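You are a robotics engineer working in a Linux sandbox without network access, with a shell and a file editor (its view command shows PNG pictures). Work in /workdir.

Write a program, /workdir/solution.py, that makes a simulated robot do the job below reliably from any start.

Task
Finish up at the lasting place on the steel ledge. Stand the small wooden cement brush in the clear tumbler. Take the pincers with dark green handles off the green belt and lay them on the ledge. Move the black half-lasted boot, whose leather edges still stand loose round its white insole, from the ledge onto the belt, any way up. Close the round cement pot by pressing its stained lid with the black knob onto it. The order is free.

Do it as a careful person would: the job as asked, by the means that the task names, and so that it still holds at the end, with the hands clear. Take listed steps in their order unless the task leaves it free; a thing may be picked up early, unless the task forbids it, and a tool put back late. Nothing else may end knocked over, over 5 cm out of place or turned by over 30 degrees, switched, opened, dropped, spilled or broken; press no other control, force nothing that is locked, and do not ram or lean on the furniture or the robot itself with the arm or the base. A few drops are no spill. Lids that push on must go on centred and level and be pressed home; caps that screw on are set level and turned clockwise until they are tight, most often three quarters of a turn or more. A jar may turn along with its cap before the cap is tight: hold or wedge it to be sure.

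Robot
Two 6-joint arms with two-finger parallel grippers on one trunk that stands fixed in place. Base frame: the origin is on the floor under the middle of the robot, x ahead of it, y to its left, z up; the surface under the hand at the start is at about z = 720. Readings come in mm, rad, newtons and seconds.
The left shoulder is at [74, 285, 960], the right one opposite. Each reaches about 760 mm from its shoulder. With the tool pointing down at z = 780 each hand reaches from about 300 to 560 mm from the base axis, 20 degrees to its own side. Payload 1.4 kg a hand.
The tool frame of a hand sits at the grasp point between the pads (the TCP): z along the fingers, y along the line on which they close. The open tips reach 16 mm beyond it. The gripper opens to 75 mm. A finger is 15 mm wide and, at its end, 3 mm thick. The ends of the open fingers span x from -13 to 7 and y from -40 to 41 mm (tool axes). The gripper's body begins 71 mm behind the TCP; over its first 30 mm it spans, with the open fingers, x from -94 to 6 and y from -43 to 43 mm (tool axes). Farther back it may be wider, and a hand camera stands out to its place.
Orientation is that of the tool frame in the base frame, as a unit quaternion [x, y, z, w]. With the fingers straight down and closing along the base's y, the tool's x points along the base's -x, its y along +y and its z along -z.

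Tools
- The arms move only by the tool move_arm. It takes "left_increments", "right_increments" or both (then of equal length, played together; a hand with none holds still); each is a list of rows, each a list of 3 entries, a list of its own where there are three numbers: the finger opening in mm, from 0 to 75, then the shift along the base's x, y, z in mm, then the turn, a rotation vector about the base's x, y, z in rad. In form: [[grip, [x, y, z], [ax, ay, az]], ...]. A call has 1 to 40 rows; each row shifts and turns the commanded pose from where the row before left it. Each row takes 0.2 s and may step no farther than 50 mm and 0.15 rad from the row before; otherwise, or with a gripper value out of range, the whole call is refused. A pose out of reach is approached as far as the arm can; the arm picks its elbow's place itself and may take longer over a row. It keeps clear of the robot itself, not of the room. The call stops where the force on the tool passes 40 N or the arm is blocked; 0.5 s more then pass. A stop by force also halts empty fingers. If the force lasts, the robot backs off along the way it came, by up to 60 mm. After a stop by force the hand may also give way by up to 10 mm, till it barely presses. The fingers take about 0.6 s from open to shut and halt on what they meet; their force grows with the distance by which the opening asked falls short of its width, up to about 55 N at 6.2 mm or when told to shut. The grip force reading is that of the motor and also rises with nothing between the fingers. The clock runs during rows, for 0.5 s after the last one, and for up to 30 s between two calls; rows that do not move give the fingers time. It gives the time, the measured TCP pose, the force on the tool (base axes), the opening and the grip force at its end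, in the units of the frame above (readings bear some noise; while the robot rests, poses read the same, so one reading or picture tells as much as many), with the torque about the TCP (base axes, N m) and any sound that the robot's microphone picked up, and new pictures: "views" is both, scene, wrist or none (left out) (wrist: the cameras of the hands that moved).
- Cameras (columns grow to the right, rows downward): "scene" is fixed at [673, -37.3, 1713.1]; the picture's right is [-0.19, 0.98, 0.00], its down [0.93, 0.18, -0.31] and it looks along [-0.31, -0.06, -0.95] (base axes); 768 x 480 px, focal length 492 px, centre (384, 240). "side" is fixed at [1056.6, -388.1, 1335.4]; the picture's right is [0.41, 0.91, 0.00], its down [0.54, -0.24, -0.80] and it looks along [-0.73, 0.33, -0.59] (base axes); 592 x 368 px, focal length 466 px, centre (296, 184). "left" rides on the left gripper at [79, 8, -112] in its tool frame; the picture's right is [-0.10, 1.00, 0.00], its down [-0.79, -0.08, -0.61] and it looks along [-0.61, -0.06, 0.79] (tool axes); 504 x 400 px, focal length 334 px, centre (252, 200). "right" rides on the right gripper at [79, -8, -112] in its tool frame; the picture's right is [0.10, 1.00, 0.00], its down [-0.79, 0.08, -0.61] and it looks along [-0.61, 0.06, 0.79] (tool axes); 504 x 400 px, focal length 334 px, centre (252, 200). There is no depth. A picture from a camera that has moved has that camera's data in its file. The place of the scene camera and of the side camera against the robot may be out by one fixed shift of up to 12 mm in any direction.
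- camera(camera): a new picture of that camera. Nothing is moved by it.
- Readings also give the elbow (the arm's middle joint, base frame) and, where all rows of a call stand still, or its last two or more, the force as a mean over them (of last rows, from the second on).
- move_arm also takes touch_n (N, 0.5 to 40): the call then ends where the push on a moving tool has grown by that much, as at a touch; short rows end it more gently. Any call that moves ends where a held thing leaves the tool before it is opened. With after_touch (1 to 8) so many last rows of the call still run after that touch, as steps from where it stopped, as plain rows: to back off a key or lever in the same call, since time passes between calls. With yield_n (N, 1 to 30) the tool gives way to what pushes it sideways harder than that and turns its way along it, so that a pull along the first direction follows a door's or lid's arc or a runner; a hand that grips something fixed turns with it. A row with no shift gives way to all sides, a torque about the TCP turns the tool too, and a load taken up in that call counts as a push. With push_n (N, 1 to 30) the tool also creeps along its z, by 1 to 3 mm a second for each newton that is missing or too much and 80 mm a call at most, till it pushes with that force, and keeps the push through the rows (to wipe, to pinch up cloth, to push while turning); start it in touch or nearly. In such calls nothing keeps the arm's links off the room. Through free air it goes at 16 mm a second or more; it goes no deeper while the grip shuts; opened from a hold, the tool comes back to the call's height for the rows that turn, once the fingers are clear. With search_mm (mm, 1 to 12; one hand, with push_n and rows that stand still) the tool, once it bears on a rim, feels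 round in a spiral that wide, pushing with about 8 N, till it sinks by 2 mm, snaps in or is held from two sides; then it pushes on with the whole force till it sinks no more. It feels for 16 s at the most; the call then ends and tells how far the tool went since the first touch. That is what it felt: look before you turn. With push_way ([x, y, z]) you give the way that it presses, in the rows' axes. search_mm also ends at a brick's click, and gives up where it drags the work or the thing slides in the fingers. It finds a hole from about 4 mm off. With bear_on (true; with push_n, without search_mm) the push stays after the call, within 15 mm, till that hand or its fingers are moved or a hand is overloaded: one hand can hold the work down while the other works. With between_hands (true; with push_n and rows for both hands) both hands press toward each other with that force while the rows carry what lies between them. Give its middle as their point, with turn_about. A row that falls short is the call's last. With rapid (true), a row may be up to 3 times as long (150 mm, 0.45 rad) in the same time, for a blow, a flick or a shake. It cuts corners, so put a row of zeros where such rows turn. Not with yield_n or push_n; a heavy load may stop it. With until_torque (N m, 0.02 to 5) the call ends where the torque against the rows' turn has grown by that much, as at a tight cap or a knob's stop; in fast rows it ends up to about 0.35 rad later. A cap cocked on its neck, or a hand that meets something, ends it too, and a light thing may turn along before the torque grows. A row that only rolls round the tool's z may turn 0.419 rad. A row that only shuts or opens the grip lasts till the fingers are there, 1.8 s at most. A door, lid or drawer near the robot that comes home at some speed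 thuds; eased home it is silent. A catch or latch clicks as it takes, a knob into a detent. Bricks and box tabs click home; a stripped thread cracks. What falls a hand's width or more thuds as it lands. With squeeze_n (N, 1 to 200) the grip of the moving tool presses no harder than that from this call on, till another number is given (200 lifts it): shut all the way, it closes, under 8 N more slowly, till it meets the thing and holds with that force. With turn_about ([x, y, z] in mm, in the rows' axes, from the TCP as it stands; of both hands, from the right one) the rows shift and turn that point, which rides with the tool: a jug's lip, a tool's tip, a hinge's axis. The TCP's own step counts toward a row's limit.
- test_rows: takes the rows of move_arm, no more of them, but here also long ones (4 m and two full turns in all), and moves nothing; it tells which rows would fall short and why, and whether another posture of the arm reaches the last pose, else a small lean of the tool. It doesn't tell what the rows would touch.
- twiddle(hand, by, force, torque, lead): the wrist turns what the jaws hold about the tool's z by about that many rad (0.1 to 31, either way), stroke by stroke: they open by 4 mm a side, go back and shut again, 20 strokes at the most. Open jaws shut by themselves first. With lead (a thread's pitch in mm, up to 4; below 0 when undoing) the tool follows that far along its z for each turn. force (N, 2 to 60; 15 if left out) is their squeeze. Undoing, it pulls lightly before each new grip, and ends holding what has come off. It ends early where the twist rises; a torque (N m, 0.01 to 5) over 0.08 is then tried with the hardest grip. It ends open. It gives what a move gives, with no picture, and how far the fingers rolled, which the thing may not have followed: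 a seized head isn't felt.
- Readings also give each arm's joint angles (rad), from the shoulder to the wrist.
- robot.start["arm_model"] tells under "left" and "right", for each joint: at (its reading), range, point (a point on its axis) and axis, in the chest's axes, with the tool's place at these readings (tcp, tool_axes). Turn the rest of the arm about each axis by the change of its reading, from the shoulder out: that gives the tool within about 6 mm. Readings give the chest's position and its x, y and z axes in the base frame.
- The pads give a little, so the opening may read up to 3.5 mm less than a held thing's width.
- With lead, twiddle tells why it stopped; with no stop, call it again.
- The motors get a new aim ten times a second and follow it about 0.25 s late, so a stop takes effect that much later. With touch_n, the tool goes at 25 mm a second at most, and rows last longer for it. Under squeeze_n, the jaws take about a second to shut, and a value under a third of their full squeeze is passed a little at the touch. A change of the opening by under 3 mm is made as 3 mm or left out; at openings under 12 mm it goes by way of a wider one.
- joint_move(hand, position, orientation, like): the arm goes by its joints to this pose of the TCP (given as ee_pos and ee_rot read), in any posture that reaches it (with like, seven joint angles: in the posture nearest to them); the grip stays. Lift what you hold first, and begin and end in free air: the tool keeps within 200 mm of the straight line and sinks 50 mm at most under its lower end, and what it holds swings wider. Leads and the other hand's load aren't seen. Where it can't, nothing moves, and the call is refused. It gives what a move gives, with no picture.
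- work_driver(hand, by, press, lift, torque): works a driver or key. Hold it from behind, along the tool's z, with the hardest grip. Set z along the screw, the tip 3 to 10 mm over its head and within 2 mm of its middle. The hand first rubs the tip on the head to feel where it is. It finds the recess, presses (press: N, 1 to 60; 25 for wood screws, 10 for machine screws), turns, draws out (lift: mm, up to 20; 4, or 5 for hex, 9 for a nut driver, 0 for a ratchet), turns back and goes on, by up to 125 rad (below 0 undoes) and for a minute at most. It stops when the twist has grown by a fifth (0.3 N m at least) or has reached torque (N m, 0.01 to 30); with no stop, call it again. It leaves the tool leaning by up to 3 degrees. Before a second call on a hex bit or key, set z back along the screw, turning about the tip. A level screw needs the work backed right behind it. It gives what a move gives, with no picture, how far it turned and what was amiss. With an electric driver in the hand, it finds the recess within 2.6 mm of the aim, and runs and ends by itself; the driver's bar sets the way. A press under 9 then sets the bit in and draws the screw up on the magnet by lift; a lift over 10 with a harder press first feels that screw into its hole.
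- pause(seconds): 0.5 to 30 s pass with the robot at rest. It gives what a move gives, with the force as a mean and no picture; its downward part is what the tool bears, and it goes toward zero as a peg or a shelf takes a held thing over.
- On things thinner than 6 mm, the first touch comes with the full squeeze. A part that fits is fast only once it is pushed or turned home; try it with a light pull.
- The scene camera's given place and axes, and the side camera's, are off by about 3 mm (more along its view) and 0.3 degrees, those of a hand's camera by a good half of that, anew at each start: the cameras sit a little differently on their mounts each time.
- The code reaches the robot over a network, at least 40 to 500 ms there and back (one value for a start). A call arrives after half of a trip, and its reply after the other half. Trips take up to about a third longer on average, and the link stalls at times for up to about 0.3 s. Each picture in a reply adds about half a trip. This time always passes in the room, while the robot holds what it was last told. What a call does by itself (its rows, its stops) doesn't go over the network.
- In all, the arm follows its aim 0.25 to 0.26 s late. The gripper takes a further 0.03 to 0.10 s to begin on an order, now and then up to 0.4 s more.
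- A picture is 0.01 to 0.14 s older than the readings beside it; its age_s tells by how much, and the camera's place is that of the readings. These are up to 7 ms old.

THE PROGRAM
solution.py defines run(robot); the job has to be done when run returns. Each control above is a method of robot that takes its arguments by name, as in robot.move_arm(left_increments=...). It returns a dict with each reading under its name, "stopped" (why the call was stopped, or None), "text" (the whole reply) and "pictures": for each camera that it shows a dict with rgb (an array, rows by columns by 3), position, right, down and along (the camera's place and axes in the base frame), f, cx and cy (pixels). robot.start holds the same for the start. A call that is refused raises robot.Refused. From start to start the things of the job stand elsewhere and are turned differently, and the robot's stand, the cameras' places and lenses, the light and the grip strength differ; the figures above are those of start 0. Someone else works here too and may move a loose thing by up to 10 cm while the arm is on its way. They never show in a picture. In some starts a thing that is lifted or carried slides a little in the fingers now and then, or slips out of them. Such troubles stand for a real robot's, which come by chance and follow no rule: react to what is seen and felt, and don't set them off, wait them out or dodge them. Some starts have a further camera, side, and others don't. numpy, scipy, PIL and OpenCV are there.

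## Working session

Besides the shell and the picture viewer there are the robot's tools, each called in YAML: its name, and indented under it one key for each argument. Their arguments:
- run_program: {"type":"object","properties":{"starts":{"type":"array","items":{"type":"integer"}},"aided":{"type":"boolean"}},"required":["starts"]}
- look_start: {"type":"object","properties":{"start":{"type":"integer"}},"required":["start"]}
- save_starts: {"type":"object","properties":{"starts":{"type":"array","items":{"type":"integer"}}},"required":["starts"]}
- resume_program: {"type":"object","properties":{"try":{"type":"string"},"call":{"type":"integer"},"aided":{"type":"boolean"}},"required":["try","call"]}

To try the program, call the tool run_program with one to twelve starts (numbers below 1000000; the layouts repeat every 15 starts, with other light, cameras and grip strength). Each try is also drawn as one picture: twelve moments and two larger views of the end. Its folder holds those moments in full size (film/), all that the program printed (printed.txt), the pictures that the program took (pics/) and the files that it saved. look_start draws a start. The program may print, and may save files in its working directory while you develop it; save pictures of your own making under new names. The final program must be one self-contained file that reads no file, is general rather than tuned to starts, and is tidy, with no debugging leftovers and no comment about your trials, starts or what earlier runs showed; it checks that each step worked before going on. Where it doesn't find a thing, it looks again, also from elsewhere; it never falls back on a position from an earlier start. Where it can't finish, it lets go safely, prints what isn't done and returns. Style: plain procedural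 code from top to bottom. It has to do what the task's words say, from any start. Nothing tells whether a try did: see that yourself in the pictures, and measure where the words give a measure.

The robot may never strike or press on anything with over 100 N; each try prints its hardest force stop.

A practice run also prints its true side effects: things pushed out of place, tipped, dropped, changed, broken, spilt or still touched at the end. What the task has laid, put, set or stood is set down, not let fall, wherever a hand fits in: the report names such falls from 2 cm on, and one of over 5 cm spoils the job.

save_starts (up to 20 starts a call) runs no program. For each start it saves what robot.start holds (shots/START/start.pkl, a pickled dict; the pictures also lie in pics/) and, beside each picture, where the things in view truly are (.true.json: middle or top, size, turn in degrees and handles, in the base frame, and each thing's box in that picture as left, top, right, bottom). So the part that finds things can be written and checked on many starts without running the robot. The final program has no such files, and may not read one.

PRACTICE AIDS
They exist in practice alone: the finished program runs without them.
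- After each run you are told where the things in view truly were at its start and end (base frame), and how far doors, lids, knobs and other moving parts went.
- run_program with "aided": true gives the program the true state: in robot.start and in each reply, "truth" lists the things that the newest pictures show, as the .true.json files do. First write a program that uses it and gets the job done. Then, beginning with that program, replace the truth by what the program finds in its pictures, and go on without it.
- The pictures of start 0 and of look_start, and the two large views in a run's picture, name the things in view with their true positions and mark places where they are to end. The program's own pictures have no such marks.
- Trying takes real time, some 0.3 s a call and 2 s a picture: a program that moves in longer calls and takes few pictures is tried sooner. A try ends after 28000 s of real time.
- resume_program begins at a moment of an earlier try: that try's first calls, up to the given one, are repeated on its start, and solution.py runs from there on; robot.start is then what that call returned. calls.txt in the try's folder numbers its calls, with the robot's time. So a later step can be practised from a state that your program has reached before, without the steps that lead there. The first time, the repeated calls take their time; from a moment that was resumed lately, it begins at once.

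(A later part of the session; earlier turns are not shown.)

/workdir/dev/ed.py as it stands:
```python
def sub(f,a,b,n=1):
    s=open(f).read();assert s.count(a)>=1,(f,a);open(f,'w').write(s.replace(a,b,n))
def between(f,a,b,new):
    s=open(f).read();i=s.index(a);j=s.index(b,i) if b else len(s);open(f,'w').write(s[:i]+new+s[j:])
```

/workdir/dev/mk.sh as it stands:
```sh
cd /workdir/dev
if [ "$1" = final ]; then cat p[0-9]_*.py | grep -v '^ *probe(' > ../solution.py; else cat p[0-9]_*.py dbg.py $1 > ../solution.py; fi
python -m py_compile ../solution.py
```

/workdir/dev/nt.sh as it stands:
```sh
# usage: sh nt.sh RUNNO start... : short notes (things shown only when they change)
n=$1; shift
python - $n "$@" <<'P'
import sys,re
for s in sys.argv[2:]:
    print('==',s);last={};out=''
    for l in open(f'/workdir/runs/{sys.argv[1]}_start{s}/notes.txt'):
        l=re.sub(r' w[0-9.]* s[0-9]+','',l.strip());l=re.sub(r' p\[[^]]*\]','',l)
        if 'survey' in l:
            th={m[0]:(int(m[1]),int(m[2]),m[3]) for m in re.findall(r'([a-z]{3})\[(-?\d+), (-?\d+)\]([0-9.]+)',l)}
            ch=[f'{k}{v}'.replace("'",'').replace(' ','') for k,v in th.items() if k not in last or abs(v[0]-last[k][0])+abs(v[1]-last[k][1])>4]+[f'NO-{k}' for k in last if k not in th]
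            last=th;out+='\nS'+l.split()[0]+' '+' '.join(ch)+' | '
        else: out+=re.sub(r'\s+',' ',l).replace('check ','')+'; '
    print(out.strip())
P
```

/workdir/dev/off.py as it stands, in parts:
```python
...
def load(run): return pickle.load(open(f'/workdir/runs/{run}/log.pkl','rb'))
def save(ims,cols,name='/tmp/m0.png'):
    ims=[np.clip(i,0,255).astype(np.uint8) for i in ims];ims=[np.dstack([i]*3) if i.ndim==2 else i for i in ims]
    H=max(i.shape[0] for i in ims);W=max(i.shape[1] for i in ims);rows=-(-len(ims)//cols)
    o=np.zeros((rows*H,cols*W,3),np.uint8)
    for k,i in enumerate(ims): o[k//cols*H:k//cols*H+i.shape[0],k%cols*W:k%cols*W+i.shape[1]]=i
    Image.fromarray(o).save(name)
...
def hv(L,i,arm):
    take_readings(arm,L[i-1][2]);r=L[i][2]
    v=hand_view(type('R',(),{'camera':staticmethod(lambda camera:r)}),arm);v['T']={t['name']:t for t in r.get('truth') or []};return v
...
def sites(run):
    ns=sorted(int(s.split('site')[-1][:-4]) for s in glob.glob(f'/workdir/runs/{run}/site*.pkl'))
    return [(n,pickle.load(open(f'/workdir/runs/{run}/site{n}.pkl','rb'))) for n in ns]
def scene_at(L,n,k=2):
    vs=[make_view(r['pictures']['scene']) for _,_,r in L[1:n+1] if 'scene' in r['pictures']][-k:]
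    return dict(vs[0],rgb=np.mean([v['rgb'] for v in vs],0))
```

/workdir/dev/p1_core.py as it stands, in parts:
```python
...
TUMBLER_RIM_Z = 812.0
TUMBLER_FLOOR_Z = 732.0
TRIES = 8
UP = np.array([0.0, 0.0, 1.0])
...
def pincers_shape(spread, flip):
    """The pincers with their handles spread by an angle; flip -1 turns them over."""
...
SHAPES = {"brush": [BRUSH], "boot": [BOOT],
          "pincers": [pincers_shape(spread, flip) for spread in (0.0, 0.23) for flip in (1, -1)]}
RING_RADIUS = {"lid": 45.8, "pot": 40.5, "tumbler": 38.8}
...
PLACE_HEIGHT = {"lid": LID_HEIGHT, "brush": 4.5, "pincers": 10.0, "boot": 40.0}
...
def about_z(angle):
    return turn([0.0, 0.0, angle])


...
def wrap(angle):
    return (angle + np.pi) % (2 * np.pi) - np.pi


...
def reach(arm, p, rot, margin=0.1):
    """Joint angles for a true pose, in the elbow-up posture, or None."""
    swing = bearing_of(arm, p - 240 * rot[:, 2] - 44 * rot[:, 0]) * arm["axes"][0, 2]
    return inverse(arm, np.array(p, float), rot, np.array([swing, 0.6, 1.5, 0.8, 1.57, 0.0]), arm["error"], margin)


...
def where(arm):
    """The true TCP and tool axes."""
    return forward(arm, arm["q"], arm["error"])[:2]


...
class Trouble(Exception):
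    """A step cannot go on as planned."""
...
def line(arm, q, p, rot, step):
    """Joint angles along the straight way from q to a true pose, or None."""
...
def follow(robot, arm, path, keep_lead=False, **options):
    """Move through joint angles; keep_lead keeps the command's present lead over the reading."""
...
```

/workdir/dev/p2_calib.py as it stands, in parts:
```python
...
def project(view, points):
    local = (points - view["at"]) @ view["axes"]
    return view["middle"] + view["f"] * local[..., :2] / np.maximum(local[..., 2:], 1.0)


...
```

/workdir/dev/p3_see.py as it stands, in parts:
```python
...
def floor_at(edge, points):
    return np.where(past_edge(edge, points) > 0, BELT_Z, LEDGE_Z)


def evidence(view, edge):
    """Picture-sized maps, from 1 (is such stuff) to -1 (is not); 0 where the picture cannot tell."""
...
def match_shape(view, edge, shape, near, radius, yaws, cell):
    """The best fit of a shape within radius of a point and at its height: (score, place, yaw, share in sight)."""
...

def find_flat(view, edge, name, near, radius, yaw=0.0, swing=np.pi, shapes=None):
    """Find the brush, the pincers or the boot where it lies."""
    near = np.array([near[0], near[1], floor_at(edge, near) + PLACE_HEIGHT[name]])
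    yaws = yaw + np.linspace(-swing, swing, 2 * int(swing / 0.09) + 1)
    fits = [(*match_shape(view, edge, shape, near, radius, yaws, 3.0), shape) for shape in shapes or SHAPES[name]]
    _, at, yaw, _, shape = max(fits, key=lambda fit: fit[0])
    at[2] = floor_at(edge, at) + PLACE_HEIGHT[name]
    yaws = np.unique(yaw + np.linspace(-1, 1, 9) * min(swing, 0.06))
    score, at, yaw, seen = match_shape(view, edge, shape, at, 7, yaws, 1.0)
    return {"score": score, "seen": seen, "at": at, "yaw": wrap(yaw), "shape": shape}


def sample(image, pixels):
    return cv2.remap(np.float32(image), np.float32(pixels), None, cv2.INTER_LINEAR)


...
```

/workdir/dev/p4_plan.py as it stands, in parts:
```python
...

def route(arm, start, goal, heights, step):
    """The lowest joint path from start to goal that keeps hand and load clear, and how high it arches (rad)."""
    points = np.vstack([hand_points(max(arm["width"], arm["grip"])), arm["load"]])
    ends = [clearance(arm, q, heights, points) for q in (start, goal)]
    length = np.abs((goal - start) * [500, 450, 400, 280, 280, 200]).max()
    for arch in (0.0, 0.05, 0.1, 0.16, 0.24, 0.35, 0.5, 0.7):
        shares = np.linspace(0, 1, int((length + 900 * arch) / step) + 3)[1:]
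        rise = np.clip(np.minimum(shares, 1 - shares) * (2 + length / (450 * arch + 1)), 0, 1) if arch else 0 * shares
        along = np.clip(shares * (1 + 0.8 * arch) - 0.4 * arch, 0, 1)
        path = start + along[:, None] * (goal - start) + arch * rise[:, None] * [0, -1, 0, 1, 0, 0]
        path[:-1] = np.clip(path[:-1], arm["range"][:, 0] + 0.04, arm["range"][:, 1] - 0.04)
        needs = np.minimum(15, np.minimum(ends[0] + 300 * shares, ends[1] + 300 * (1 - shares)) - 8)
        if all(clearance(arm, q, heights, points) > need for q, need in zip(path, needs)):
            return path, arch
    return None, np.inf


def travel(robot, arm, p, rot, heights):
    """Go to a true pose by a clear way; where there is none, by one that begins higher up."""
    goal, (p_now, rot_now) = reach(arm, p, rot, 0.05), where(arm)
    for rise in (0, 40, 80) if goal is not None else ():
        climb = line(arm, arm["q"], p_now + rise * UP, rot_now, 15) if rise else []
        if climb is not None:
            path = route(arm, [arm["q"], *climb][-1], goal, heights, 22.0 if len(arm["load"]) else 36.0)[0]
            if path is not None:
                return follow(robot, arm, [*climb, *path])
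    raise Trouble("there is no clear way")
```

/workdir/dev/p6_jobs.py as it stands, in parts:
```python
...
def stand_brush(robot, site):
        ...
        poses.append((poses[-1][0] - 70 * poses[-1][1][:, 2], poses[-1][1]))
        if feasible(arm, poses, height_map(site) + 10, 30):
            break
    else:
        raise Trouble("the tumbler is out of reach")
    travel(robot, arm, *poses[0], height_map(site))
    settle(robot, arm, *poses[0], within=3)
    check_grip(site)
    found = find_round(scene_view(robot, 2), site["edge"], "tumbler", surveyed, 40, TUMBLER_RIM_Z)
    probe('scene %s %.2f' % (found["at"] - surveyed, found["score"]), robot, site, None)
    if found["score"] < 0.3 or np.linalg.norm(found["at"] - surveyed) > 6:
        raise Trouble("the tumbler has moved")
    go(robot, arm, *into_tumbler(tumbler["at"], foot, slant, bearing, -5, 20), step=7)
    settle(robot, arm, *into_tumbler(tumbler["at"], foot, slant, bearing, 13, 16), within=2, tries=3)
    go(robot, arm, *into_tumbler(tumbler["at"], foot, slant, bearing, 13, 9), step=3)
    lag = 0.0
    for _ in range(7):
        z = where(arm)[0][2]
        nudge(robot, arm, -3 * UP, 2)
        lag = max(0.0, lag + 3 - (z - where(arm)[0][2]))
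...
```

```bash
cd /workdir/dev; cat > /tmp/e.py <<'E'
exec(open('ed.py').read())
sub('p6_jobs.py','''"tumbler", surveyed, 40, TUMBLER_RIM_Z)''','''"tumbler", surveyed, 110, TUMBLER_RIM_Z)''')
sub('p6_jobs.py','''    if found["score"] < 0.3 or np.linalg.norm(found["at"] - surveyed) > 6:
''','''    if found["score"] > 0.42 and np.linalg.norm(found["at"] - surveyed) > 7:  # the arm may hide it altogether
''')
sub('p4_plan.py','''def route(arm, start, goal, heights, step):
    """The lowest joint path from start to goal that keeps hand and load clear, and how high it arches (rad)."""
''','''def route(arm, start, goal, heights, step, room=50):
    """The lowest joint path from start to goal with room under hand and load, and how high it arches (rad)."""
''')
sub('p4_plan.py','needs = np.minimum(15, np','needs = np.minimum(room, np')
between('p4_plan.py','def travel(',None,'''def travel(robot, arm, p, rot, heights):
    """Go to a true pose by a clear way, with room for the arm's sag; if need be, it first rises."""
    goal, (p_now, rot_now) = reach(arm, p, rot, 0.05), where(arm)
    step, room = (22.0, 50) if len(arm["load"]) else (36.0, 30)
    for share, rise in product((1.0, 0.6), (0, 40, 80)) if goal is not None else ():
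        climb = line(arm, arm["q"], p_now + rise * UP, rot_now, 15) if rise else []
        if climb is not None:
            path = route(arm, [arm["q"], *climb][-1], goal, heights, step, share * room)[0]
            if path is not None:
                return follow(robot, arm, [*climb, *path])
    raise Trouble("there is no clear way")
''')
sub('p1_core.py','TRIES = 8','TRIES = 10')
sub('dbg.py','TRIES=6\n','')
E
python /tmp/e.py; cat t_seq.py; cat t_plan.py | head -60
```

```text
import sys;sys.path.insert(0,'/workdir/dev')
from t_plan import *
import off
# symbolic execution of the boot and pincers jobs
def fpick(robot,site,name,way,widths):
    t=site['things'].pop(name);site['held']={'name':name,'thing':t,'way':way,'pose':grasp_pose(t,way),'widths':widths};LOG.append(f"{name[:3]} t{tilt(way)} o{way['opening']} m{way['margin']}")
def fset(robot,site,at,yaw):
    h=site['held'];t=dict(h['thing'],at=at,yaw=yaw)
    if h['name']=='pincers' and h['way']['opening']>40: t['shape']=pincers_shape(0,1 if t['shape'][-1][2][:,1].mean()<0 else -1)
    site['things'][h['name']]=t;site['held']=None;LOG[-1]+=f"->{at[:2].round().astype(int).tolist()}"
off.pick=fpick;off.set_down=fset
for f in('go','travel','raise_load','check_grip'): setattr(off,f,lambda *a,**k:None)
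for n in range(15):
    s,sh=mk(n);th=s['things'];LOG=[];s['pressed']=True;t0=time.time()
    th['lid'].update(at=th['pot']['at']+5*UP,top=815.,on_pot=True);th['brush']={'at':th['tumbler']['at'],'radius':55,'top':905.}
    for k in range(8):
        u=undone(s)
        if not u: break
        try: u[0][1](None,s)
        except Trouble as e: LOG.append('FAIL '+str(e));break
    print(n,' | '.join(LOG),f'{time.time()-t0:.0f}s',flush=True)
import off
from off import *
import copy
base=lsite('014_start0');start=load('014_start0')[0][2]
_p=base['things']['pincers'];_p['shape']=pincers_shape(0.23,1 if _p['shape'][-1][2][:,1].mean()<0 else -1);base['things']['boot']['shape']=BOOT
def truth(n):
    T={}
    for c in('scene','side','right','left'):
        for f in glob.glob(f'/workdir/shots/{n}/pics/*_{c}.true.json'):
            t=json.load(open(f))
            for x in (t if isinstance(t,list) else t['things']): T.setdefault(x['name'],x)
    return T
T0=truth(0)
def mk(n):
    T=truth(n);sh=np.array(T['cement pot lid']['centre'])-T0['cement pot lid']['centre'];sh[2]=0
    s={'arm':make_arm(start,'right'),'edge':np.array([0,420+sh[0]]),'held':None,'barred':[],'fallen':set(),'pressed':False,'things':copy.deepcopy(base['things']),'last':{}}
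    st=np.roll(base['strangers'],(int(sh[0]/4),int(sh[1]/4)),(0,1));P=grid_points(MAP_GRID,0)
    st[(P[...,0]<230+sh[0])|(st<=720)|(st>1000)]=0;st=np.maximum(st,floor_at(s['edge'],P))
    st[P[...,0]<PLINTH_FRONT-20]=PLINTH_TOP;st[np.hypot(P[...,0]-60,np.abs(P[...,1])-300)<80]=1100;s['strangers']=np.float32(st)
    for k,tn in dict(lid='cement pot lid',pot='cement pot',tumbler='tumbler',brush='cement brush',pincers='lasting pincers',boot='half-lasted boot').items():
        t=s['things'][k];off0=(t['at']-T0[tn]['centre'])*[1,1,0]-[7.8,-3.5,0];dy=np.radians(T[tn]['yaw']-T0[tn]['yaw']) if 'shape' in t else 0
        t['at']=np.r_[(np.array(T[tn]['centre'])+about_z(dy)@off0)[:2],t['at'][2]];t['yaw']=wrap(t['yaw']+dy)
    return s,sh
class Picked(Exception): pass
def fake(robot,site,name,way,widths): raise Picked(name,way)
off.pick=fake
def ftravel(*a): raise Picked('rake',{'rot':a[3]})
off.travel=ftravel;off.inspect=lambda *a:None
def _t(): pass
def tilt(way): return round(float(np.arccos(-way['rot'][2,2])),2)
def attempt(f,*a):
    t=time.time()
    try: r=f(*a);o='none'
    except Picked as e: o=f'{e.args[0][:3]} t{tilt(e.args[1])} o{e.args[1]["opening"]} m{e.args[1]["margin"]}'
    except Trouble as e: o='FAIL '+str(e)[-14:]
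    return o+f' {time.time()-t:.0f}s'
if __name__=='__main__':
  for n in range(15):
    s,sh=mk(n);th=s['things'];o=f"{n} sh{sh[:2]} pot{th['pot']['at'][:2].round()} pin{th['pincers']['at'][:2].round()} {np.degrees(th['pincers']['yaw']):.0f}"
    try: w,sw=plan_lid(s);o+=f' | lid t{tilt(w)} sw{sw:.1f}'
    except Trouble: o+=' | LID FAIL'
    th['lid'].update(at=th['pot']['at']+5*UP,top=815.,on_pot=True);th['brush']={'at':th['tumbler']['at'],'radius':55,'top':905.}
    o+=' | boot: '+attempt(slide_boot,None,s)
    th['boot']['at']=th['boot']['at']+[230,0,0];b=th.pop('boot')
    o+=' | lay: '+attempt(lay_pincers,None,s)
    print(o,flush=True)
```

```bash
cd /workdir/dev; sh mk.sh
```

```text
(no output)
```

run_program:
  starts: [182,175,176,181,184,186]

```text
start 182: the program ran to its end; ended at 401 s after 216 calls; force stops 0; side effects: none; picture: runs/029_start182/film.png
truly, at the start (base frame, mm): cement brush middle [457.0, -310.0, 720.0], turned 0.0 degrees; tea glass top [351.0, 8.0, 732.0], turned -12.0 degrees; lasting pincers middle [691.0, -161.0, 724.0], turned -145.0 degrees; steel ledge top [307.0, 350.0, 720.0], turned 0.0 degrees; half-lasted boot middle [330.0, -181.0, 755.0], turned -89.0 degrees; cement pot middle [292.0, -403.0, 751.0], turned -164.0 degrees; tumbler middle [351.0, 8.0, 766.0], turned -12.0 degrees; outer heel margin of the first open boot middle [246.0, -130.0, 790.0], turned to 72.0 degrees (shut 0.0, open 125.0); outer ball margin of the first open boot middle [247.0, -203.0, 799.0], turned to 72.0 degrees (shut 0.0, open 125.0); inner heel margin of the first open boot middle [241.0, -135.0, 730.0], turned to 72.0 degrees (shut 0.0, open 125.0); inner ball margin of the first open boot middle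 [241.0, -209.0, 731.0], turned to 72.0 degrees (shut 0.0, open 125.0); cement pot lid middle [510.0, -400.0, 733.0], turned 0.0 degrees; lasted boot middle [516.0, 116.0, 749.0], turned 84.0 degrees; green pincer handle middle [682.0, -137.0, 724.0], turned to 12.9 degrees (shut 0.0, open 32.0)
truly, at the end (base frame, mm): cement brush middle [369.0, 39.0, 816.0], turned 152.0 degrees; tea glass top [353.0, 10.0, 732.0], turned -13.0 degrees; lasting pincers middle [267.0, 145.0, 728.0], turned -105.0 degrees; steel ledge top [307.0, 350.0, 720.0], turned 0.0 degrees; half-lasted boot middle [560.0, -170.0, 751.0], turned -80.0 degrees; cement pot middle [292.0, -403.0, 751.0], turned -164.0 degrees; cement pot lid middle [292.0, -403.0, 792.0], turned -11.0 degrees; lasted boot middle [526.0, 446.0, 779.0], turned -19.0 degrees; lasted boot middle [543.0, 638.0, 779.0], turned 2.0 degrees; start button middle [551.0, -717.0, 788.0], slid to -0.0 (shut 0.0, open 4.0)
truly, parts that move: outer heel margin of the first open boot turns from 0 (shut) to 125 (open) degrees: 72 at the start, 71.8 to 72 on the way, 71.8 at the end; outer ball margin of the first open boot turns from 0 (shut) to 125 (open) degrees: 72 at the start, 71.8 to 72 on the way, 71.8 at the end; inner heel margin of the first open boot turns from 0 (shut) to 125 (open) degrees: 72 at the start, 72 to 72.2 on the way, 72.2 at the end; inner ball margin of the first open boot turns from 0 (shut) to 125 (open) degrees: 72 at the start, 72 to 72.1 on the way, 72.1 at the end; green pincer handle turns from 0 (shut) to 32 (open) degrees: 12.9 at the start, -0 to 12.9 on the way, 0 at the end; start button slides from 0 (shut) to 4 (open) mm: -0 at the start, -0 to -0 on the way, -0 at the end; belt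 direction switch turns from -40 (shut) to 40 (open) degrees: -40 at the start, -40 to -40 on the way, -40 at the end; stop button slides from 0 (shut) to 4 (open) mm: -0 at the start, -0 to -0 on the way, -0 at the end
All done.

start 175: the program ran to its end; ended at 311 s after 201 calls; force stops 0; side effects: none; picture: runs/029_start175/film.png
truly, at the start (base frame, mm): cement brush middle [407.0, -310.0, 720.0], turned 0.0 degrees; tea glass top [279.0, 20.0, 732.0], turned -143.0 degrees; lasting pincers middle [545.0, -136.0, 724.0], turned -168.0 degrees; steel ledge top [257.0, 350.0, 720.0], turned 0.0 degrees; half-lasted boot middle [280.0, -181.0, 755.0], turned -89.0 degrees; cement pot middle [252.0, -406.0, 751.0], turned 42.0 degrees; tumbler middle [279.0, 20.0, 766.0], turned -143.0 degrees; outer ball margin of the first open boot middle [197.0, -203.0, 799.0], turned to 72.0 degrees (shut 0.0, open 125.0); outer heel margin of the first open boot middle [196.0, -130.0, 790.0], turned to 72.0 degrees (shut 0.0, open 125.0); cement pot lid middle [460.0, -400.0, 733.0], turned 0.0 degrees; lasted boot middle [466.0, 116.0, 749.0], turned 84.0 degrees; green pincer handle middle [546.0, -110.0, 724.0], turned to 12.9 degrees (shut 0.0, open 32.0); lasted boot middle [590.0, 192.0, 749.0], turned 102.0 degrees
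truly, at the end (base frame, mm): cement brush middle [294.0, 55.0, 816.0], turned 160.0 degrees; tea glass top [283.0, 25.0, 732.0], turned -141.0 degrees; lasting pincers middle [259.0, -207.0, 728.0], turned -119.0 degrees; steel ledge top [257.0, 350.0, 720.0], turned 0.0 degrees; half-lasted boot middle [513.0, -170.0, 751.0], turned -83.0 degrees; cement pot middle [253.0, -405.0, 751.0], turned 42.0 degrees; cement pot lid middle [253.0, -405.0, 792.0], turned -14.0 degrees; lasted boot middle [476.0, 446.0, 779.0], turned -19.0 degrees; start button middle [501.0, -717.0, 788.0], slid to -0.0 (shut 0.0, open 4.0); stop button middle [501.0, -783.0, 788.0], slid to -0.0 (shut 0.0, open 4.0); belt direction switch middle [564.0, -726.0, 792.0], turned to -40.0 degrees (shut -40.0, open 40.0)
truly, parts that move: outer ball margin of the first open boot turns from 0 (shut) to 125 (open) degrees: 72 at the start, 71.8 to 72 on the way, 71.8 at the end; outer heel margin of the first open boot turns from 0 (shut) to 125 (open) degrees: 72 at the start, 71.8 to 72 on the way, 71.8 at the end; green pincer handle turns from 0 (shut) to 32 (open) degrees: 12.9 at the start, -0 to 12.9 on the way, 0 at the end; start button slides from 0 (shut) to 4 (open) mm: -0 at the start, -0 to -0 on the way, -0 at the end; stop button slides from 0 (shut) to 4 (open) mm: -0 at the start, -0 to -0 on the way, -0 at the end; belt direction switch turns from -40 (shut) to 40 (open) degrees: -40 at the start, -40 to -40 on the way, -40 at the end; inner ball margin of the first open boot turns from 0 (shut) to 125 (open) degrees: 72 at the start, 72 to 72.2 on the way, 72.2 at the end; belt speed dial turns from -60 (shut) to 60 (open) degrees: -60 at the start, -60 to -60 on the way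, -60 at the end
All done.

start 176: the program ran to its end; ended at 842 s after 404 calls; force stops 0; side effects: none; picture: runs/029_start176/film.png
truly, at the start (base frame, mm): cement brush middle [457.0, -360.0, 720.0], turned 0.0 degrees; tea glass top [328.0, 38.0, 732.0], turned -111.0 degrees; lasting pincers middle [597.0, -127.0, 724.0], turned 168.0 degrees; steel ledge top [307.0, 300.0, 720.0], turned 0.0 degrees; half-lasted boot middle [330.0, -231.0, 755.0], turned -89.0 degrees; cement pot middle [296.0, -465.0, 751.0], turned 103.0 degrees; tumbler middle [328.0, 38.0, 766.0], turned -111.0 degrees; outer ball margin of the first open boot middle [247.0, -253.0, 799.0], turned to 72.0 degrees (shut 0.0, open 125.0); outer heel margin of the first open boot middle [246.0, -180.0, 790.0], turned to 72.0 degrees (shut 0.0, open 125.0); inner ball margin of the first open boot middle [241.0, -259.0, 731.0], turned to 72.0 degrees (shut 0.0, open 125.0); inner heel margin of the first open boot middle [241.0, -185.0, 730.0], turned to 72.0 degrees (shut 0.0, open 125.0); lasted boot middle [516.0, 66.0, 749.0], turned 84.0 degrees; cement pot lid middle [510.0, -450.0, 733.0], turned 0.0 degrees; green pincer handle middle [609.0, -104.0, 724.0], turned to 12.9 degrees (shut 0.0, open 32.0)
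truly, at the end (base frame, mm): cement brush middle [345.0, 75.0, 816.0], turned -21.0 degrees; tea glass top [332.0, 45.0, 732.0], turned -112.0 degrees; lasting pincers middle [552.0, -150.0, 724.0], turned -177.0 degrees; steel ledge top [307.0, 300.0, 720.0], turned 0.0 degrees; half-lasted boot middle [544.0, -367.0, 751.0], turned -84.0 degrees; cement pot middle [297.0, -466.0, 751.0], turned 103.0 degrees; tumbler middle [332.0, 45.0, 766.0], turned -112.0 degrees; lasted boot middle [516.0, 66.0, 749.0], turned 84.0 degrees; outer heel margin of the first open boot middle [455.0, -324.0, 786.0], turned to 71.8 degrees (shut 0.0, open 125.0); green pincer handle middle [560.0, -130.0, 724.0], turned to 8.1 degrees (shut 0.0, open 32.0); inner heel margin of the first open boot middle [451.0, -330.0, 726.0], turned to 71.1 degrees (shut 0.0, open 125.0); flask cap middle [152.0, 672.0, 636.0], turned 0.0 degrees; outer ball margin of the first open boot middle [464.0, -397.0, 795.0], turned to 71.8 degrees (shut 0.0, open 125.0); cement pot lid middle [297.0, -466.0, 792.0], turned -16.0 degrees; inner ball margin of the first open boot middle [458.0, -403.0, 727.0], turned to 72.2 degrees (shut 0.0, open 125.0); lasted boot middle [543.0, 588.0, 779.0], turned 2.0 degrees
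truly, parts that move: outer ball margin of the first open boot turns from 0 (shut) to 125 (open) degrees: 72 at the start, 71.8 to 72 on the way, 71.8 at the end; outer heel margin of the first open boot turns from 0 (shut) to 125 (open) degrees: 72 at the start, 71.8 to 72 on the way, 71.8 at the end; inner ball margin of the first open boot turns from 0 (shut) to 125 (open) degrees: 72 at the start, 72 to 72.2 on the way, 72.2 at the end; inner heel margin of the first open boot turns from 0 (shut) to 125 (open) degrees: 72 at the start, 70.9 to 72.1 on the way, 71.1 at the end; green pincer handle turns from 0 (shut) to 32 (open) degrees: 12.9 at the start, 8.1 to 12.9 on the way, 8.1 at the end; start button slides from 0 (shut) to 4 (open) mm: -0 at the start, -0 to -0 on the way, -0 at the end; belt direction switch turns from -40 (shut) to 40 (open) degrees: -40 at the start, -40 to -40 on the way, -40 at the end; stop button slides from 0 (shut) to 4 (open) mm: -0 at the start, -0 to -0 on the way, -0 at the end
Trouble in standing the brush in the tumbler: the arm stopped: stopped in row 5 (right hand): the held thing left the tool; the commanded pose is now the measured one
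Trouble in laying the pincers on the ledge: the pincers cannot be seen where expected
Trouble in laying the pincers on the ledge: the pincers cannot be seen where expected
Trouble in laying the pincers on the ledge: the pincers cannot be seen where expected
Trouble in laying the pincers on the ledge: the pincers cannot be seen where expected
Trouble in laying the pincers on the ledge: the pincers cannot be seen where expected
Trouble in laying the pincers on the ledge: the pincers cannot be seen where expected
Trouble in laying the pincers on the ledge: the pincers cannot be seen where expected
Trouble in laying the pincers on the ledge: the pincers cannot be seen where expected
Trouble in laying the pincers on the ledge: the pincers cannot be seen where expected
Not done: laying the pincers on the ledge

start 181: the program ran to its end; ended at 447 s after 300 calls; force stops 0; side effects: none; picture: runs/029_start181/film.png
truly, at the start (base frame, mm): cement brush middle [457.0, -310.0, 720.0], turned 0.0 degrees; tea glass top [232.0, 25.0, 732.0], turned 0.0 degrees; lasting pincers middle [583.0, -114.0, 724.0], turned -22.0 degrees; steel ledge top [307.0, 350.0, 720.0], turned 0.0 degrees; half-lasted boot middle [330.0, -181.0, 755.0], turned -89.0 degrees; cement pot middle [360.0, -407.0, 751.0], turned 108.0 degrees; tumbler middle [232.0, 25.0, 766.0], turned 0.0 degrees; outer ball margin of the first open boot middle [247.0, -203.0, 799.0], turned to 72.0 degrees (shut 0.0, open 125.0); outer heel margin of the first open boot middle [246.0, -130.0, 790.0], turned to 72.0 degrees (shut 0.0, open 125.0); inner heel margin of the first open boot middle [241.0, -135.0, 730.0], turned to 72.0 degrees (shut 0.0, open 125.0); lasted boot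 middle [516.0, 116.0, 749.0], turned 84.0 degrees; cement pot lid middle [510.0, -400.0, 733.0], turned 0.0 degrees; green pincer handle middle [567.0, -135.0, 724.0], turned to 12.9 degrees (shut 0.0, open 32.0)
truly, at the end (base frame, mm): cement brush middle [242.0, 61.0, 816.0], turned 158.0 degrees; tea glass top [234.0, 29.0, 732.0], turned 0.0 degrees; lasting pincers middle [312.0, -278.0, 728.0], turned 59.0 degrees; steel ledge top [307.0, 350.0, 720.0], turned 0.0 degrees; half-lasted boot middle [570.0, -175.0, 751.0], turned -85.0 degrees; cement pot middle [361.0, -410.0, 751.0], turned 111.0 degrees; cement pot lid middle [361.0, -410.0, 792.0], turned -8.0 degrees; flask cap middle [152.0, 722.0, 636.0], turned 0.0 degrees; green pincer handle middle [314.0, -292.0, 728.0], turned to 0.0 degrees (shut 0.0, open 32.0); lasted boot middle [526.0, 446.0, 779.0], turned -19.0 degrees; lasted boot middle [543.0, 638.0, 779.0], turned 2.0 degrees
truly, parts that move: outer ball margin of the first open boot turns from 0 (shut) to 125 (open) degrees: 72 at the start, 71.8 to 72 on the way, 71.8 at the end; outer heel margin of the first open boot turns from 0 (shut) to 125 (open) degrees: 72 at the start, 71.8 to 72 on the way, 71.8 at the end; inner heel margin of the first open boot turns from 0 (shut) to 125 (open) degrees: 72 at the start, 69.6 to 72.1 on the way, 70.1 at the end; green pincer handle turns from 0 (shut) to 32 (open) degrees: 12.9 at the start, -0 to 12.9 on the way, 0 at the end; start button slides from 0 (shut) to 4 (open) mm: -0 at the start, -0 to -0 on the way, -0 at the end; belt direction switch turns from -40 (shut) to 40 (open) degrees: -40 at the start, -40 to -40 on the way, -40 at the end; stop button slides from 0 (shut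) to 4 (open) mm: -0 at the start, -0 to -0 on the way, -0 at the end; inner ball margin of the first open boot turns from 0 (shut) to 125 (open) degrees: 72.1 at the start, 72.1 to 72.2 on the way, 72.2 at the end
Trouble in laying the pincers on the ledge: the arm stopped: stopped in row 4 (right hand): the held thing left the tool; the commanded pose is now the measured one
All done.

start 184: the program ran to its end; ended at 405 s after 245 calls; force stops 0; side effects: none; picture: runs/029_start184/film.png
truly, at the start (base frame, mm): cement brush middle [507.0, -360.0, 720.0], turned 0.0 degrees; tea glass top [389.0, 45.0, 732.0], turned -138.0 degrees; lasting pincers middle [618.0, -225.0, 724.0], turned -111.0 degrees; steel ledge top [357.0, 300.0, 720.0], turned 0.0 degrees; half-lasted boot middle [380.0, -231.0, 755.0], turned -89.0 degrees; cement pot middle [388.0, -521.0, 751.0], turned 164.0 degrees; outer ball margin of the first open boot middle [297.0, -253.0, 799.0], turned to 72.0 degrees (shut 0.0, open 125.0); outer heel margin of the first open boot middle [296.0, -180.0, 790.0], turned to 72.0 degrees (shut 0.0, open 125.0); tumbler middle [389.0, 45.0, 766.0], turned -138.0 degrees; inner ball margin of the first open boot middle [291.0, -259.0, 731.0], turned to 72.0 degrees (shut 0.0, open 125.0); inner heel margin of the first open boot middle [291.0, -185.0, 730.0], turned to 72.0 degrees (shut 0.0, open 125.0); lasted boot middle [566.0, 66.0, 749.0], turned 84.0 degrees; cement pot lid middle [560.0, -450.0, 733.0], turned 0.0 degrees; green pincer handle middle [597.0, -210.0, 724.0], turned to 12.9 degrees (shut 0.0, open 32.0)
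truly, at the end (base frame, mm): cement brush middle [408.0, 72.0, 816.0], turned 145.0 degrees; tea glass top [389.0, 45.0, 732.0], turned -138.0 degrees; lasting pincers middle [363.0, -312.0, 728.0], turned 88.0 degrees; steel ledge top [357.0, 300.0, 720.0], turned 0.0 degrees; half-lasted boot middle [618.0, -232.0, 751.0], turned -85.0 degrees; cement pot middle [387.0, -522.0, 751.0], turned 164.0 degrees; cement pot lid middle [387.0, -522.0, 792.0], turned -18.0 degrees; flask cap middle [202.0, 672.0, 636.0], turned 0.0 degrees; green pincer handle middle [373.0, -323.0, 728.0], turned to 0.0 degrees (shut 0.0, open 32.0); vacuum flask middle [202.0, 672.0, 549.0], turned 0.0 degrees
truly, parts that move: outer ball margin of the first open boot turns from 0 (shut) to 125 (open) degrees: 72 at the start, 71.8 to 72 on the way, 71.8 at the end; outer heel margin of the first open boot turns from 0 (shut) to 125 (open) degrees: 72 at the start, 71.8 to 72 on the way, 71.8 at the end; inner ball margin of the first open boot turns from 0 (shut) to 125 (open) degrees: 72 at the start, 72 to 72.2 on the way, 72.2 at the end; inner heel margin of the first open boot turns from 0 (shut) to 125 (open) degrees: 72 at the start, 69.7 to 72.1 on the way, 70.1 at the end; green pincer handle turns from 0 (shut) to 32 (open) degrees: 12.9 at the start, -0 to 12.9 on the way, 0 at the end; start button slides from 0 (shut) to 4 (open) mm: -0 at the start, -0 to -0 on the way, -0 at the end; belt direction switch turns from -40 (shut) to 40 (open) degrees: -40 at the start, -40 to -40 on the way, -40 at the end; stop button slides from 0 (shut) to 4 (open) mm: -0 at the start, -0 to -0 on the way, -0 at the end
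All done.

start 186: the program ran to its end; ended at 426 s after 249 calls; force stops 0; side effects: none; picture: runs/029_start186/film.png
truly, at the start (base frame, mm): cement brush middle [507.0, -310.0, 720.0], turned 0.0 degrees; tea glass top [285.0, 201.0, 732.0], turned 166.0 degrees; lasting pincers middle [617.0, -220.0, 724.0], turned 92.0 degrees; steel ledge top [357.0, 350.0, 720.0], turned 0.0 degrees; half-lasted boot middle [380.0, -181.0, 755.0], turned -89.0 degrees; cement pot middle [353.0, -392.0, 751.0], turned 99.0 degrees; outer heel margin of the first open boot middle [296.0, -130.0, 790.0], turned to 72.0 degrees (shut 0.0, open 125.0); outer ball margin of the first open boot middle [297.0, -203.0, 799.0], turned to 72.0 degrees (shut 0.0, open 125.0); inner heel margin of the first open boot middle [291.0, -135.0, 730.0], turned to 72.0 degrees (shut 0.0, open 125.0); tumbler middle [285.0, 201.0, 766.0], turned 166.0 degrees; inner ball margin of the first open boot middle [291.0, -209.0, 731.0], turned to 72.0 degrees (shut 0.0, open 125.0); lasted boot middle [566.0, 116.0, 749.0], turned 84.0 degrees; cement pot lid middle [560.0, -400.0, 733.0], turned 0.0 degrees
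truly, at the end (base frame, mm): cement brush middle [293.0, 236.0, 816.0], turned 170.0 degrees; tea glass top [286.0, 204.0, 732.0], turned 166.0 degrees; lasting pincers middle [368.0, -217.0, 728.0], turned 120.0 degrees; steel ledge top [357.0, 350.0, 720.0], turned 0.0 degrees; half-lasted boot middle [615.0, -179.0, 751.0], turned -86.0 degrees; cement pot middle [354.0, -392.0, 751.0], turned 99.0 degrees; cement pot lid middle [354.0, -392.0, 792.0], turned -6.0 degrees; flask cap middle [202.0, 722.0, 636.0], turned 0.0 degrees
truly, parts that move: outer heel margin of the first open boot turns from 0 (shut) to 125 (open) degrees: 72 at the start, 71.8 to 72 on the way, 71.8 at the end; outer ball margin of the first open boot turns from 0 (shut) to 125 (open) degrees: 72 at the start, 71.9 to 72 on the way, 71.9 at the end; inner heel margin of the first open boot turns from 0 (shut) to 125 (open) degrees: 72 at the start, 69.7 to 72.1 on the way, 70 at the end; inner ball margin of the first open boot turns from 0 (shut) to 125 (open) degrees: 72 at the start, 72 to 72.1 on the way, 72.1 at the end; green pincer handle turns from 0 (shut) to 32 (open) degrees: 12.9 at the start, -0 to 12.9 on the way, -0 at the end; start button slides from 0 (shut) to 4 (open) mm: -0 at the start, -0 to -0 on the way, -0 at the end; belt direction switch turns from -40 (shut) to 40 (open) degrees: -40 at the start, -40 to -40 on the way, -40 at the end; stop button slides from 0 (shut) to 4 (open) mm: -0 at the start, -0 to -0 on the way, -0 at the end
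All done.
```

```bash
cd /workdir/dev; sh nt.sh 029 176 181
```

```text
== 176
S38 lid(502,-452,0.88) pot(286,-468,0.72) tum(320,38,0.85) bru(448,-362,0.67) pin(596,-127,0.55) boo(261,-312,0.81) | 41 pot [0. 4.5] 0.79/1.00; 44 lid [4.5 4.5] 0.99/1.00; 48 lid [1.5 1.5] 0.73/0.83; 52 down [-1.5 0.3 -4.9] F-2; 53 shut 22.3; 64 rim [-1.2 0.3 0. ] 0.30 F-2; 71 over F-1; 78 contact F9; 85 pressed F29; 88 circle F3; 89 circle F5; 97 pressed F30; 103 lid lean 1.5 0.71; 
S106 lid(295,-464,0.57) pot(295,-464,0.57) | 109 tumbler [7.5 4.5] 0.91/1.00; 112 brush [3. 9.] 0.31/0.43; 117 brush [-2. 1.] 0.34/0.50; 127 down [ 2.8 -3.2 -6.3] F6; 128 shut 7.6; 
S136 bru(423,-384,0.72) | 139 tumbler [7.5 4.5] 0.86/1.00; 142 brush [-1. 7.] 0.31/0.41; 145 brush [-3. 1.] 0.30/0.45; 152 down [ 1.9 0.3 -3.6] F10; 153 shut 7.6; 160 scene [0. 0. 0.] 0.77 F-1; 169 lag 8.5 F-1; 173 stood 1.00 25 F-0; 
S177 tum(325,44,0.79) bru(332,70,0.97) | 180 boot [-3. 9.] 0.76/1.00; 184 boot [-2. -3.] 0.80/1.00; 190 down [-3.3 1.1 -1.2] F-0; 191 shut 38.4; 195 dragged F-1; 
S204 boo(478,-454,0.96) | 207 pincers [3.8 3.1] 0.52/0.81; 211 pincers [ -9.3 -14.8] -0.14/0.51; 
S215 pin(673,-108,0.59) | 218 pincers [-0. 0.] 0.70/1.00; 222 pincers [-0.1 0.6] 0.66/0.97; 229 down [ 0.8 1.8 -2.1] F10; 230 shut 23.0; 
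S252 pin(562,-149,0.43) | 255 pincers [-1.9 2. ] 0.04/0.72; 
S271  | 274 pincers [-4. -1.8] 0.02/0.71; 
S290  | 293 pincers [-3.9 -1.7] 0.02/0.68; 
S309  | 312 pincers [-3.8 -0.8] 0.01/0.75; 
S328  | 331 pincers [-2.4 -0.9] 0.02/0.69; 
S347  | 350 pincers [-3.3 0.2] 0.01/0.69; 
S366  | 369 pincers [-3.3 1.1] 0.01/0.71; 
S385  | 388 pincers [-3.3 3.1] 0.00/0.72; 
S404  |
== 181
S38 lid(524,-406,0.91) pot(382,-411,0.77) tum(239,21,0.77) bru(469,-316,0.69) pin(589,-120,0.53) boo(280,-270,0.81) | 41 pot [-9. -1.5] 0.73/1.00; 44 lid [-3. 0.] 0.97/1.00; 49 lid [ 0. -1.5] 0.71/0.83; 56 down [-2.2 0.6 -2.3] F1; 57 shut 22.3; 67 rim [-0.8 -0.8 0. ] 0.32 F1; 74 over F-2; 82 contact F7; 91 pressed F27; 94 circle F3; 95 circle F3; 104 pressed F29; 110 lid lean 1.3 0.78; 
S113 lid(374,-417,0.59) pot(374,-417,0.59) | 116 tumbler [1.5 1.5] 0.87/1.00; 119 brush [0. 2.] 0.71/0.84; 123 brush [0. 2.] 0.74/0.87; 128 down [-2.7 -0.6 1.2] F9; 129 shut 7.5; 
S141 bru(496,-274,0.87) | 144 tumbler [1.5 0. ] 0.84/1.00; 147 brush [-3. 0.] 0.39/0.46; 152 brush [0. 1.] 0.40/0.50; 159 down [ 1.6 -3. 1.3] F8; 160 shut 7.5; 166 scene [0. 0. 0.] 0.66 F2; 178 lag 6.9 F1; 182 stood 1.00 8 F0; 
S186 tum(241,24,0.73) bru(246,47,0.97) | 189 pincers [ 1.7 -2.7] 0.42/0.85; 192 pincers [ 0.5 -1.7] 0.35/0.87; 199 down [ 2.9 -1.1 1.9] F9; 200 shut 42.6; 
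S211 pin(554,-399,0.55) | 214 boot [2. 8.] 0.74/1.00; 217 boot [ 0. -6.] 0.80/1.00; 220 down [-0.6 0.4 0.5] F2; 221 shut 37.1; 225 dragged F0; 
S233 boo(529,-267,0.91) | 236 pincers [2. 3.] 0.48/0.79; 241 pincers [3.6 3.6] 0.47/0.85; 253 down [ 1.8 -1.2 1.2] F10; 254 shut 41.2; 267 down [ 1.5 -2. 1. ] F11; 268 shut 42.9; 
S276 pin(534,-399,0.53) | 279 pincers [2. 3.] 0.49/0.79; 283 pincers [1. 2.] 0.44/0.81; 289 down [1.1 0. 1. ] F8; 290 shut 42.0; 
S300 pin(317,-291,0.75) |
```

```bash
cd /workdir/dev; cat > /tmp/a.py <<'E'
exec(open('/workdir/dev/off.py').read())
R='029_start176';L=load(R);S=dict(sites(R));s=S[252];arm=s['arm']
sc=scene_at(L,252)
def over(v,t,col=(255,0,0)):
    im=v['rgb'].copy()
    for st,w,pts in t['shape']:
        P=t['at']+np.c_[np.array(pts),np.zeros(len(pts))]@about_z(t['yaw']).T
        cv2.polylines(im,[np.int32(project(v,P))],not w,col,1)
    return im
t=s['things']['pincers'];print(t['at'],t['yaw'],t['score'],[ (n,S[n]['things']['pincers']['at'],round(S[n]['things']['pincers']['yaw'],2)) for n in (38,215,252,271)])
v=hv(L,255,arm)
px=project(sc,t['at'][None])[0].astype(int)
def crop(im): return cv2.resize(np.float32(im[max(px[1]-67,0):px[1]+67,px[0]-84:px[0]+84]),None,fx=3,fy=3,interpolation=cv2.INTER_CUBIC)
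f=find_flat(sc,s['edge'],'pincers',t['at'],60);print(f['score'],f['at'],f['yaw'])
e=evidence(sc,s['edge'])
save([crop(over(sc,t)),crop(sc['rgb']),over(v,t),crop(e['steel']*127+127),crop(over(sc,f))],3)
print([ (i,L[i][0]) for i in range(232,253)])
E
python /tmp/a.py
```

```text
[ 561.9 -149.   726. ] -3.0641928696606815 0.4303937554359436 [(38, array([ 595.9, -127. ,  726. ]), np.float64(3.05)), (215, array([ 672.9, -108. ,  726. ]), np.float64(-3.0)), (252, array([ 561.9, -149. ,  726. ]), np.float64(-3.06)), (271, array([ 561.9, -145. ,  726. ]), np.float64(-3.0))]
0.24621254205703735 [ 545.9 -148.   726. ] -2.95679308573157
[(232, 'move_arm'), (233, 'move_arm'), (234, 'move_arm'), (235, 'move_arm'), (236, 'move_arm'), (237, 'move_arm'), (238, 'move_arm'), (239, 'camera'), (240, 'camera'), (241, 'move_arm'), (242, 'pause'), (243, 'camera'), (244, 'move_arm'), (245, 'pause'), (246, 'camera'), (247, 'move_arm'), (248, 'pause'), (249, 'camera'), (250, 'move_arm'), (251, 'pause'), (252, 'camera')]
```

View /tmp/m0.png

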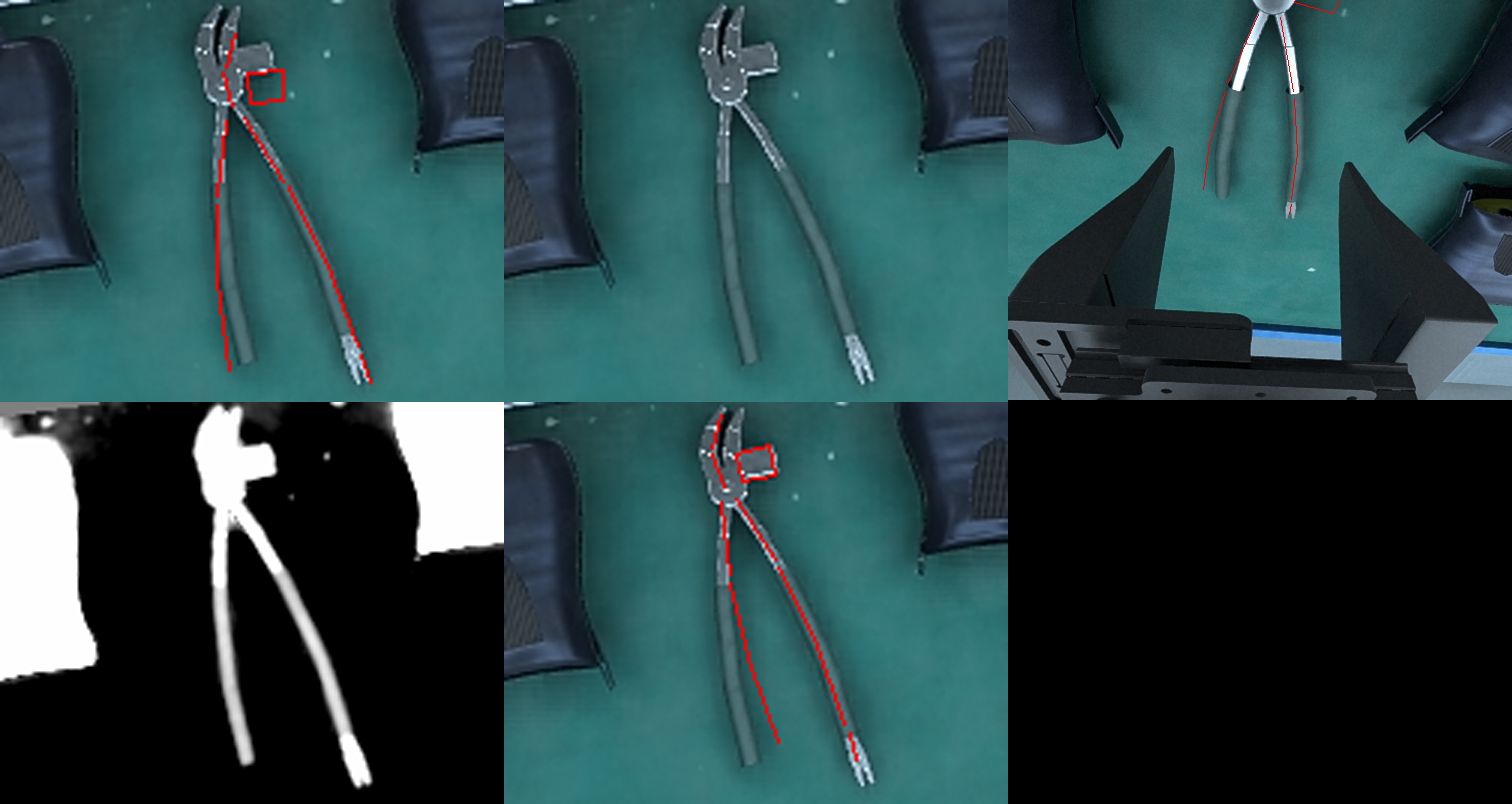

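```bash
cd /workdir/dev; cat > /tmp/e.py <<'E'
exec(open('ed.py').read())
sub('p1_core.py','''[pincers_shape(spread, flip) for spread in (0.0, 0.23) for flip in (1, -1)]}''','''[pincers_shape(0.057 * notch, flip) for flip in (1, -1) for notch in range(8)]}''')
between('p3_see.py','def find_flat(','def sample(','''def find_flat(view, edge, name, near, radius, yaw=0.0, swing=np.pi, shapes=None):
    """Find the brush, the pincers or the boot where it lies: roughly with every other of its shapes, then finely."""
    near, shapes = np.array([near[0], near[1], floor_at(edge, near) + PLACE_HEIGHT[name]]), shapes or SHAPES[name]
    yaws = yaw + np.linspace(-swing, swing, 2 * int(swing / 0.09) + 1)
    fits = [(*match_shape(view, edge, shapes[i], near, radius, yaws, 3.0), i) for i in range(0, len(shapes), 2)]
    _, at, yaw, _, best = max(fits, key=lambda fit: fit[0])
    at[2] = floor_at(edge, at) + PLACE_HEIGHT[name]
    yaws = np.unique(yaw + np.linspace(-1, 1, 9) * min(swing, 0.06))
    fits = [(*match_shape(view, edge, shape, at, 7, yaws, 1.0), shape) for shape in shapes[max(best - 1, 0):best + 2]]
    score, at, yaw, seen, shape = max(fits, key=lambda fit: fit[0])
    return {"score": score, "seen": seen, "at": at, "yaw": wrap(yaw), "shape": shape}


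''')
E
python /tmp/e.py; cat > /tmp/a.py <<'E'
exec(open('/workdir/dev/off.py').read())
from multiprocessing import Pool
def job(run):
    cv2.setNumThreads(1)
    L=load(run);out=[];last=None
    for n,s in sites(run):
        t=s['things'].get('pincers')
        if t is None or (last is not None and np.linalg.norm(t['at']-last)<6): continue
        last=t['at'];sc=scene_at(L,n);t0=time.time()
        f=find_flat(sc,s['edge'],'pincers',np.array([np.polyval(s['edge'],-150)+90,-150,0]),420)
        k=[i for i,x in enumerate(SHAPES['pincers']) if x is f['shape']][0]
        out.append(f"{n}:{t['score']:.2f}->{f['score']:.2f} k{k} d{np.linalg.norm(f['at']-t['at']):.0f} {time.time()-t0:.0f}s")
    return run+' '+' | '.join(out)
if __name__=='__main__':
    with Pool(6) as p:
        for o in p.imap(job,[os.path.basename(d) for d in sorted(glob.glob('/workdir/runs/02[489]_start*'))]): print(o,flush=True)
E
nproc; python /tmp/a.py
```

```text
2
024_start152 38:0.71->0.71 k4 d0 19s | 200:0.68->0.69 k0 d0 19s | 310:0.68->0.68 k0 d0 19s | 350:0.75->0.76 k0 d1 19s
024_start157 38:0.71->0.71 k4 d0 20s | 201:0.99->0.99 k0 d0 19s | 228:0.75->0.76 k0 d2 19s
024_start158 38:0.66->0.66 k4 d0 19s | 176:0.64->0.64 k0 d0 19s | 197:0.65->0.65 k0 d2 19s | 225:0.69->0.69 k0 d0 19s | 276:0.80->0.80 k0 d1 19s
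024_start159 38:0.65->0.66 k4 d0 20s | 177:0.66->0.66 k4 d1 19s
024_start164 38:0.66->0.67 k4 d1 19s | 212:0.78->0.77 k0 d0 18s
024_start166 38:0.55->0.56 k3 d6 19s | 173:0.61->0.60 k0 d0 19s | 222:0.57->0.56 k0 d0 19s
028_start163 38:0.62->0.62 k4 d0 20s | 215:0.65->0.65 k0 d1 19s | 240:0.66->0.66 k0 d0 19s | 267:0.62->0.63 k0 d0 19s | 315:0.48->0.48 k0 d0 19s
028_start165 38:0.70->0.70 k4 d0 20s | 144:0.67->0.68 k4 d0 19s | 209:0.67->0.67 k0 d1 19s | 236:0.62->0.62 k0 d0 19s | 286:0.65->0.66 k0 d1 19s
028_start167 38:0.68->0.69 k4 d0 20s | 329:0.67->0.67 k0 d1 19s | 355:0.70->0.70 k8 d1 19s
028_start172 38:0.63->0.63 k4 d0 19s | 230:0.52->0.52 k0 d0 19s | 258:0.72->0.72 k0 d0 19s
028_start173 38:0.67->0.67 k4 d0 19s | 171:0.66->0.66 k0 d0 19s | 198:0.64->0.64 k0 d0 19s | 255:0.62->0.62 k8 d1 19s
028_start174 38:0.66->0.67 k4 d0 19s | 156:0.66->0.66 k0 d1 19s | 212:0.57->0.57 k0 d1 19s
029_start175 38:0.70->0.70 k4 d0 19s | 153:0.65->0.64 k0 d1 19s | 201:0.73->0.74 k0 d1 19s
029_start176 38:0.55->0.55 k4 d0 19s | 215:0.59->0.59 k4 d0 19s | 252:0.43->0.62 k2 d15 18s
029_start181 38:0.53->0.53 k4 d0 19s | 211:0.55->0.55 k0 d2 19s | 276:0.53->0.52 k0 d1 12s | 300:0.75->0.75 k0 d1 10s
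029_start182 38:0.73->0.73 k4 d0 19s | 163:0.73->0.73 k0 d1 18s | 193:0.77->0.77 k8 d0 13s
029_start184 38:0.69->0.69 k4 d0 19s | 195:0.73->0.73 k0 d0 13s | 245:0.79->0.79 k8 d1 9s
029_start186 38:0.64->0.65 k4 d0 19s | 164:0.64->0.64 k4 d0 13s | 195:0.66->0.66 k0 d0 8s | 249:0.70->0.70 k8 d2 6s
```

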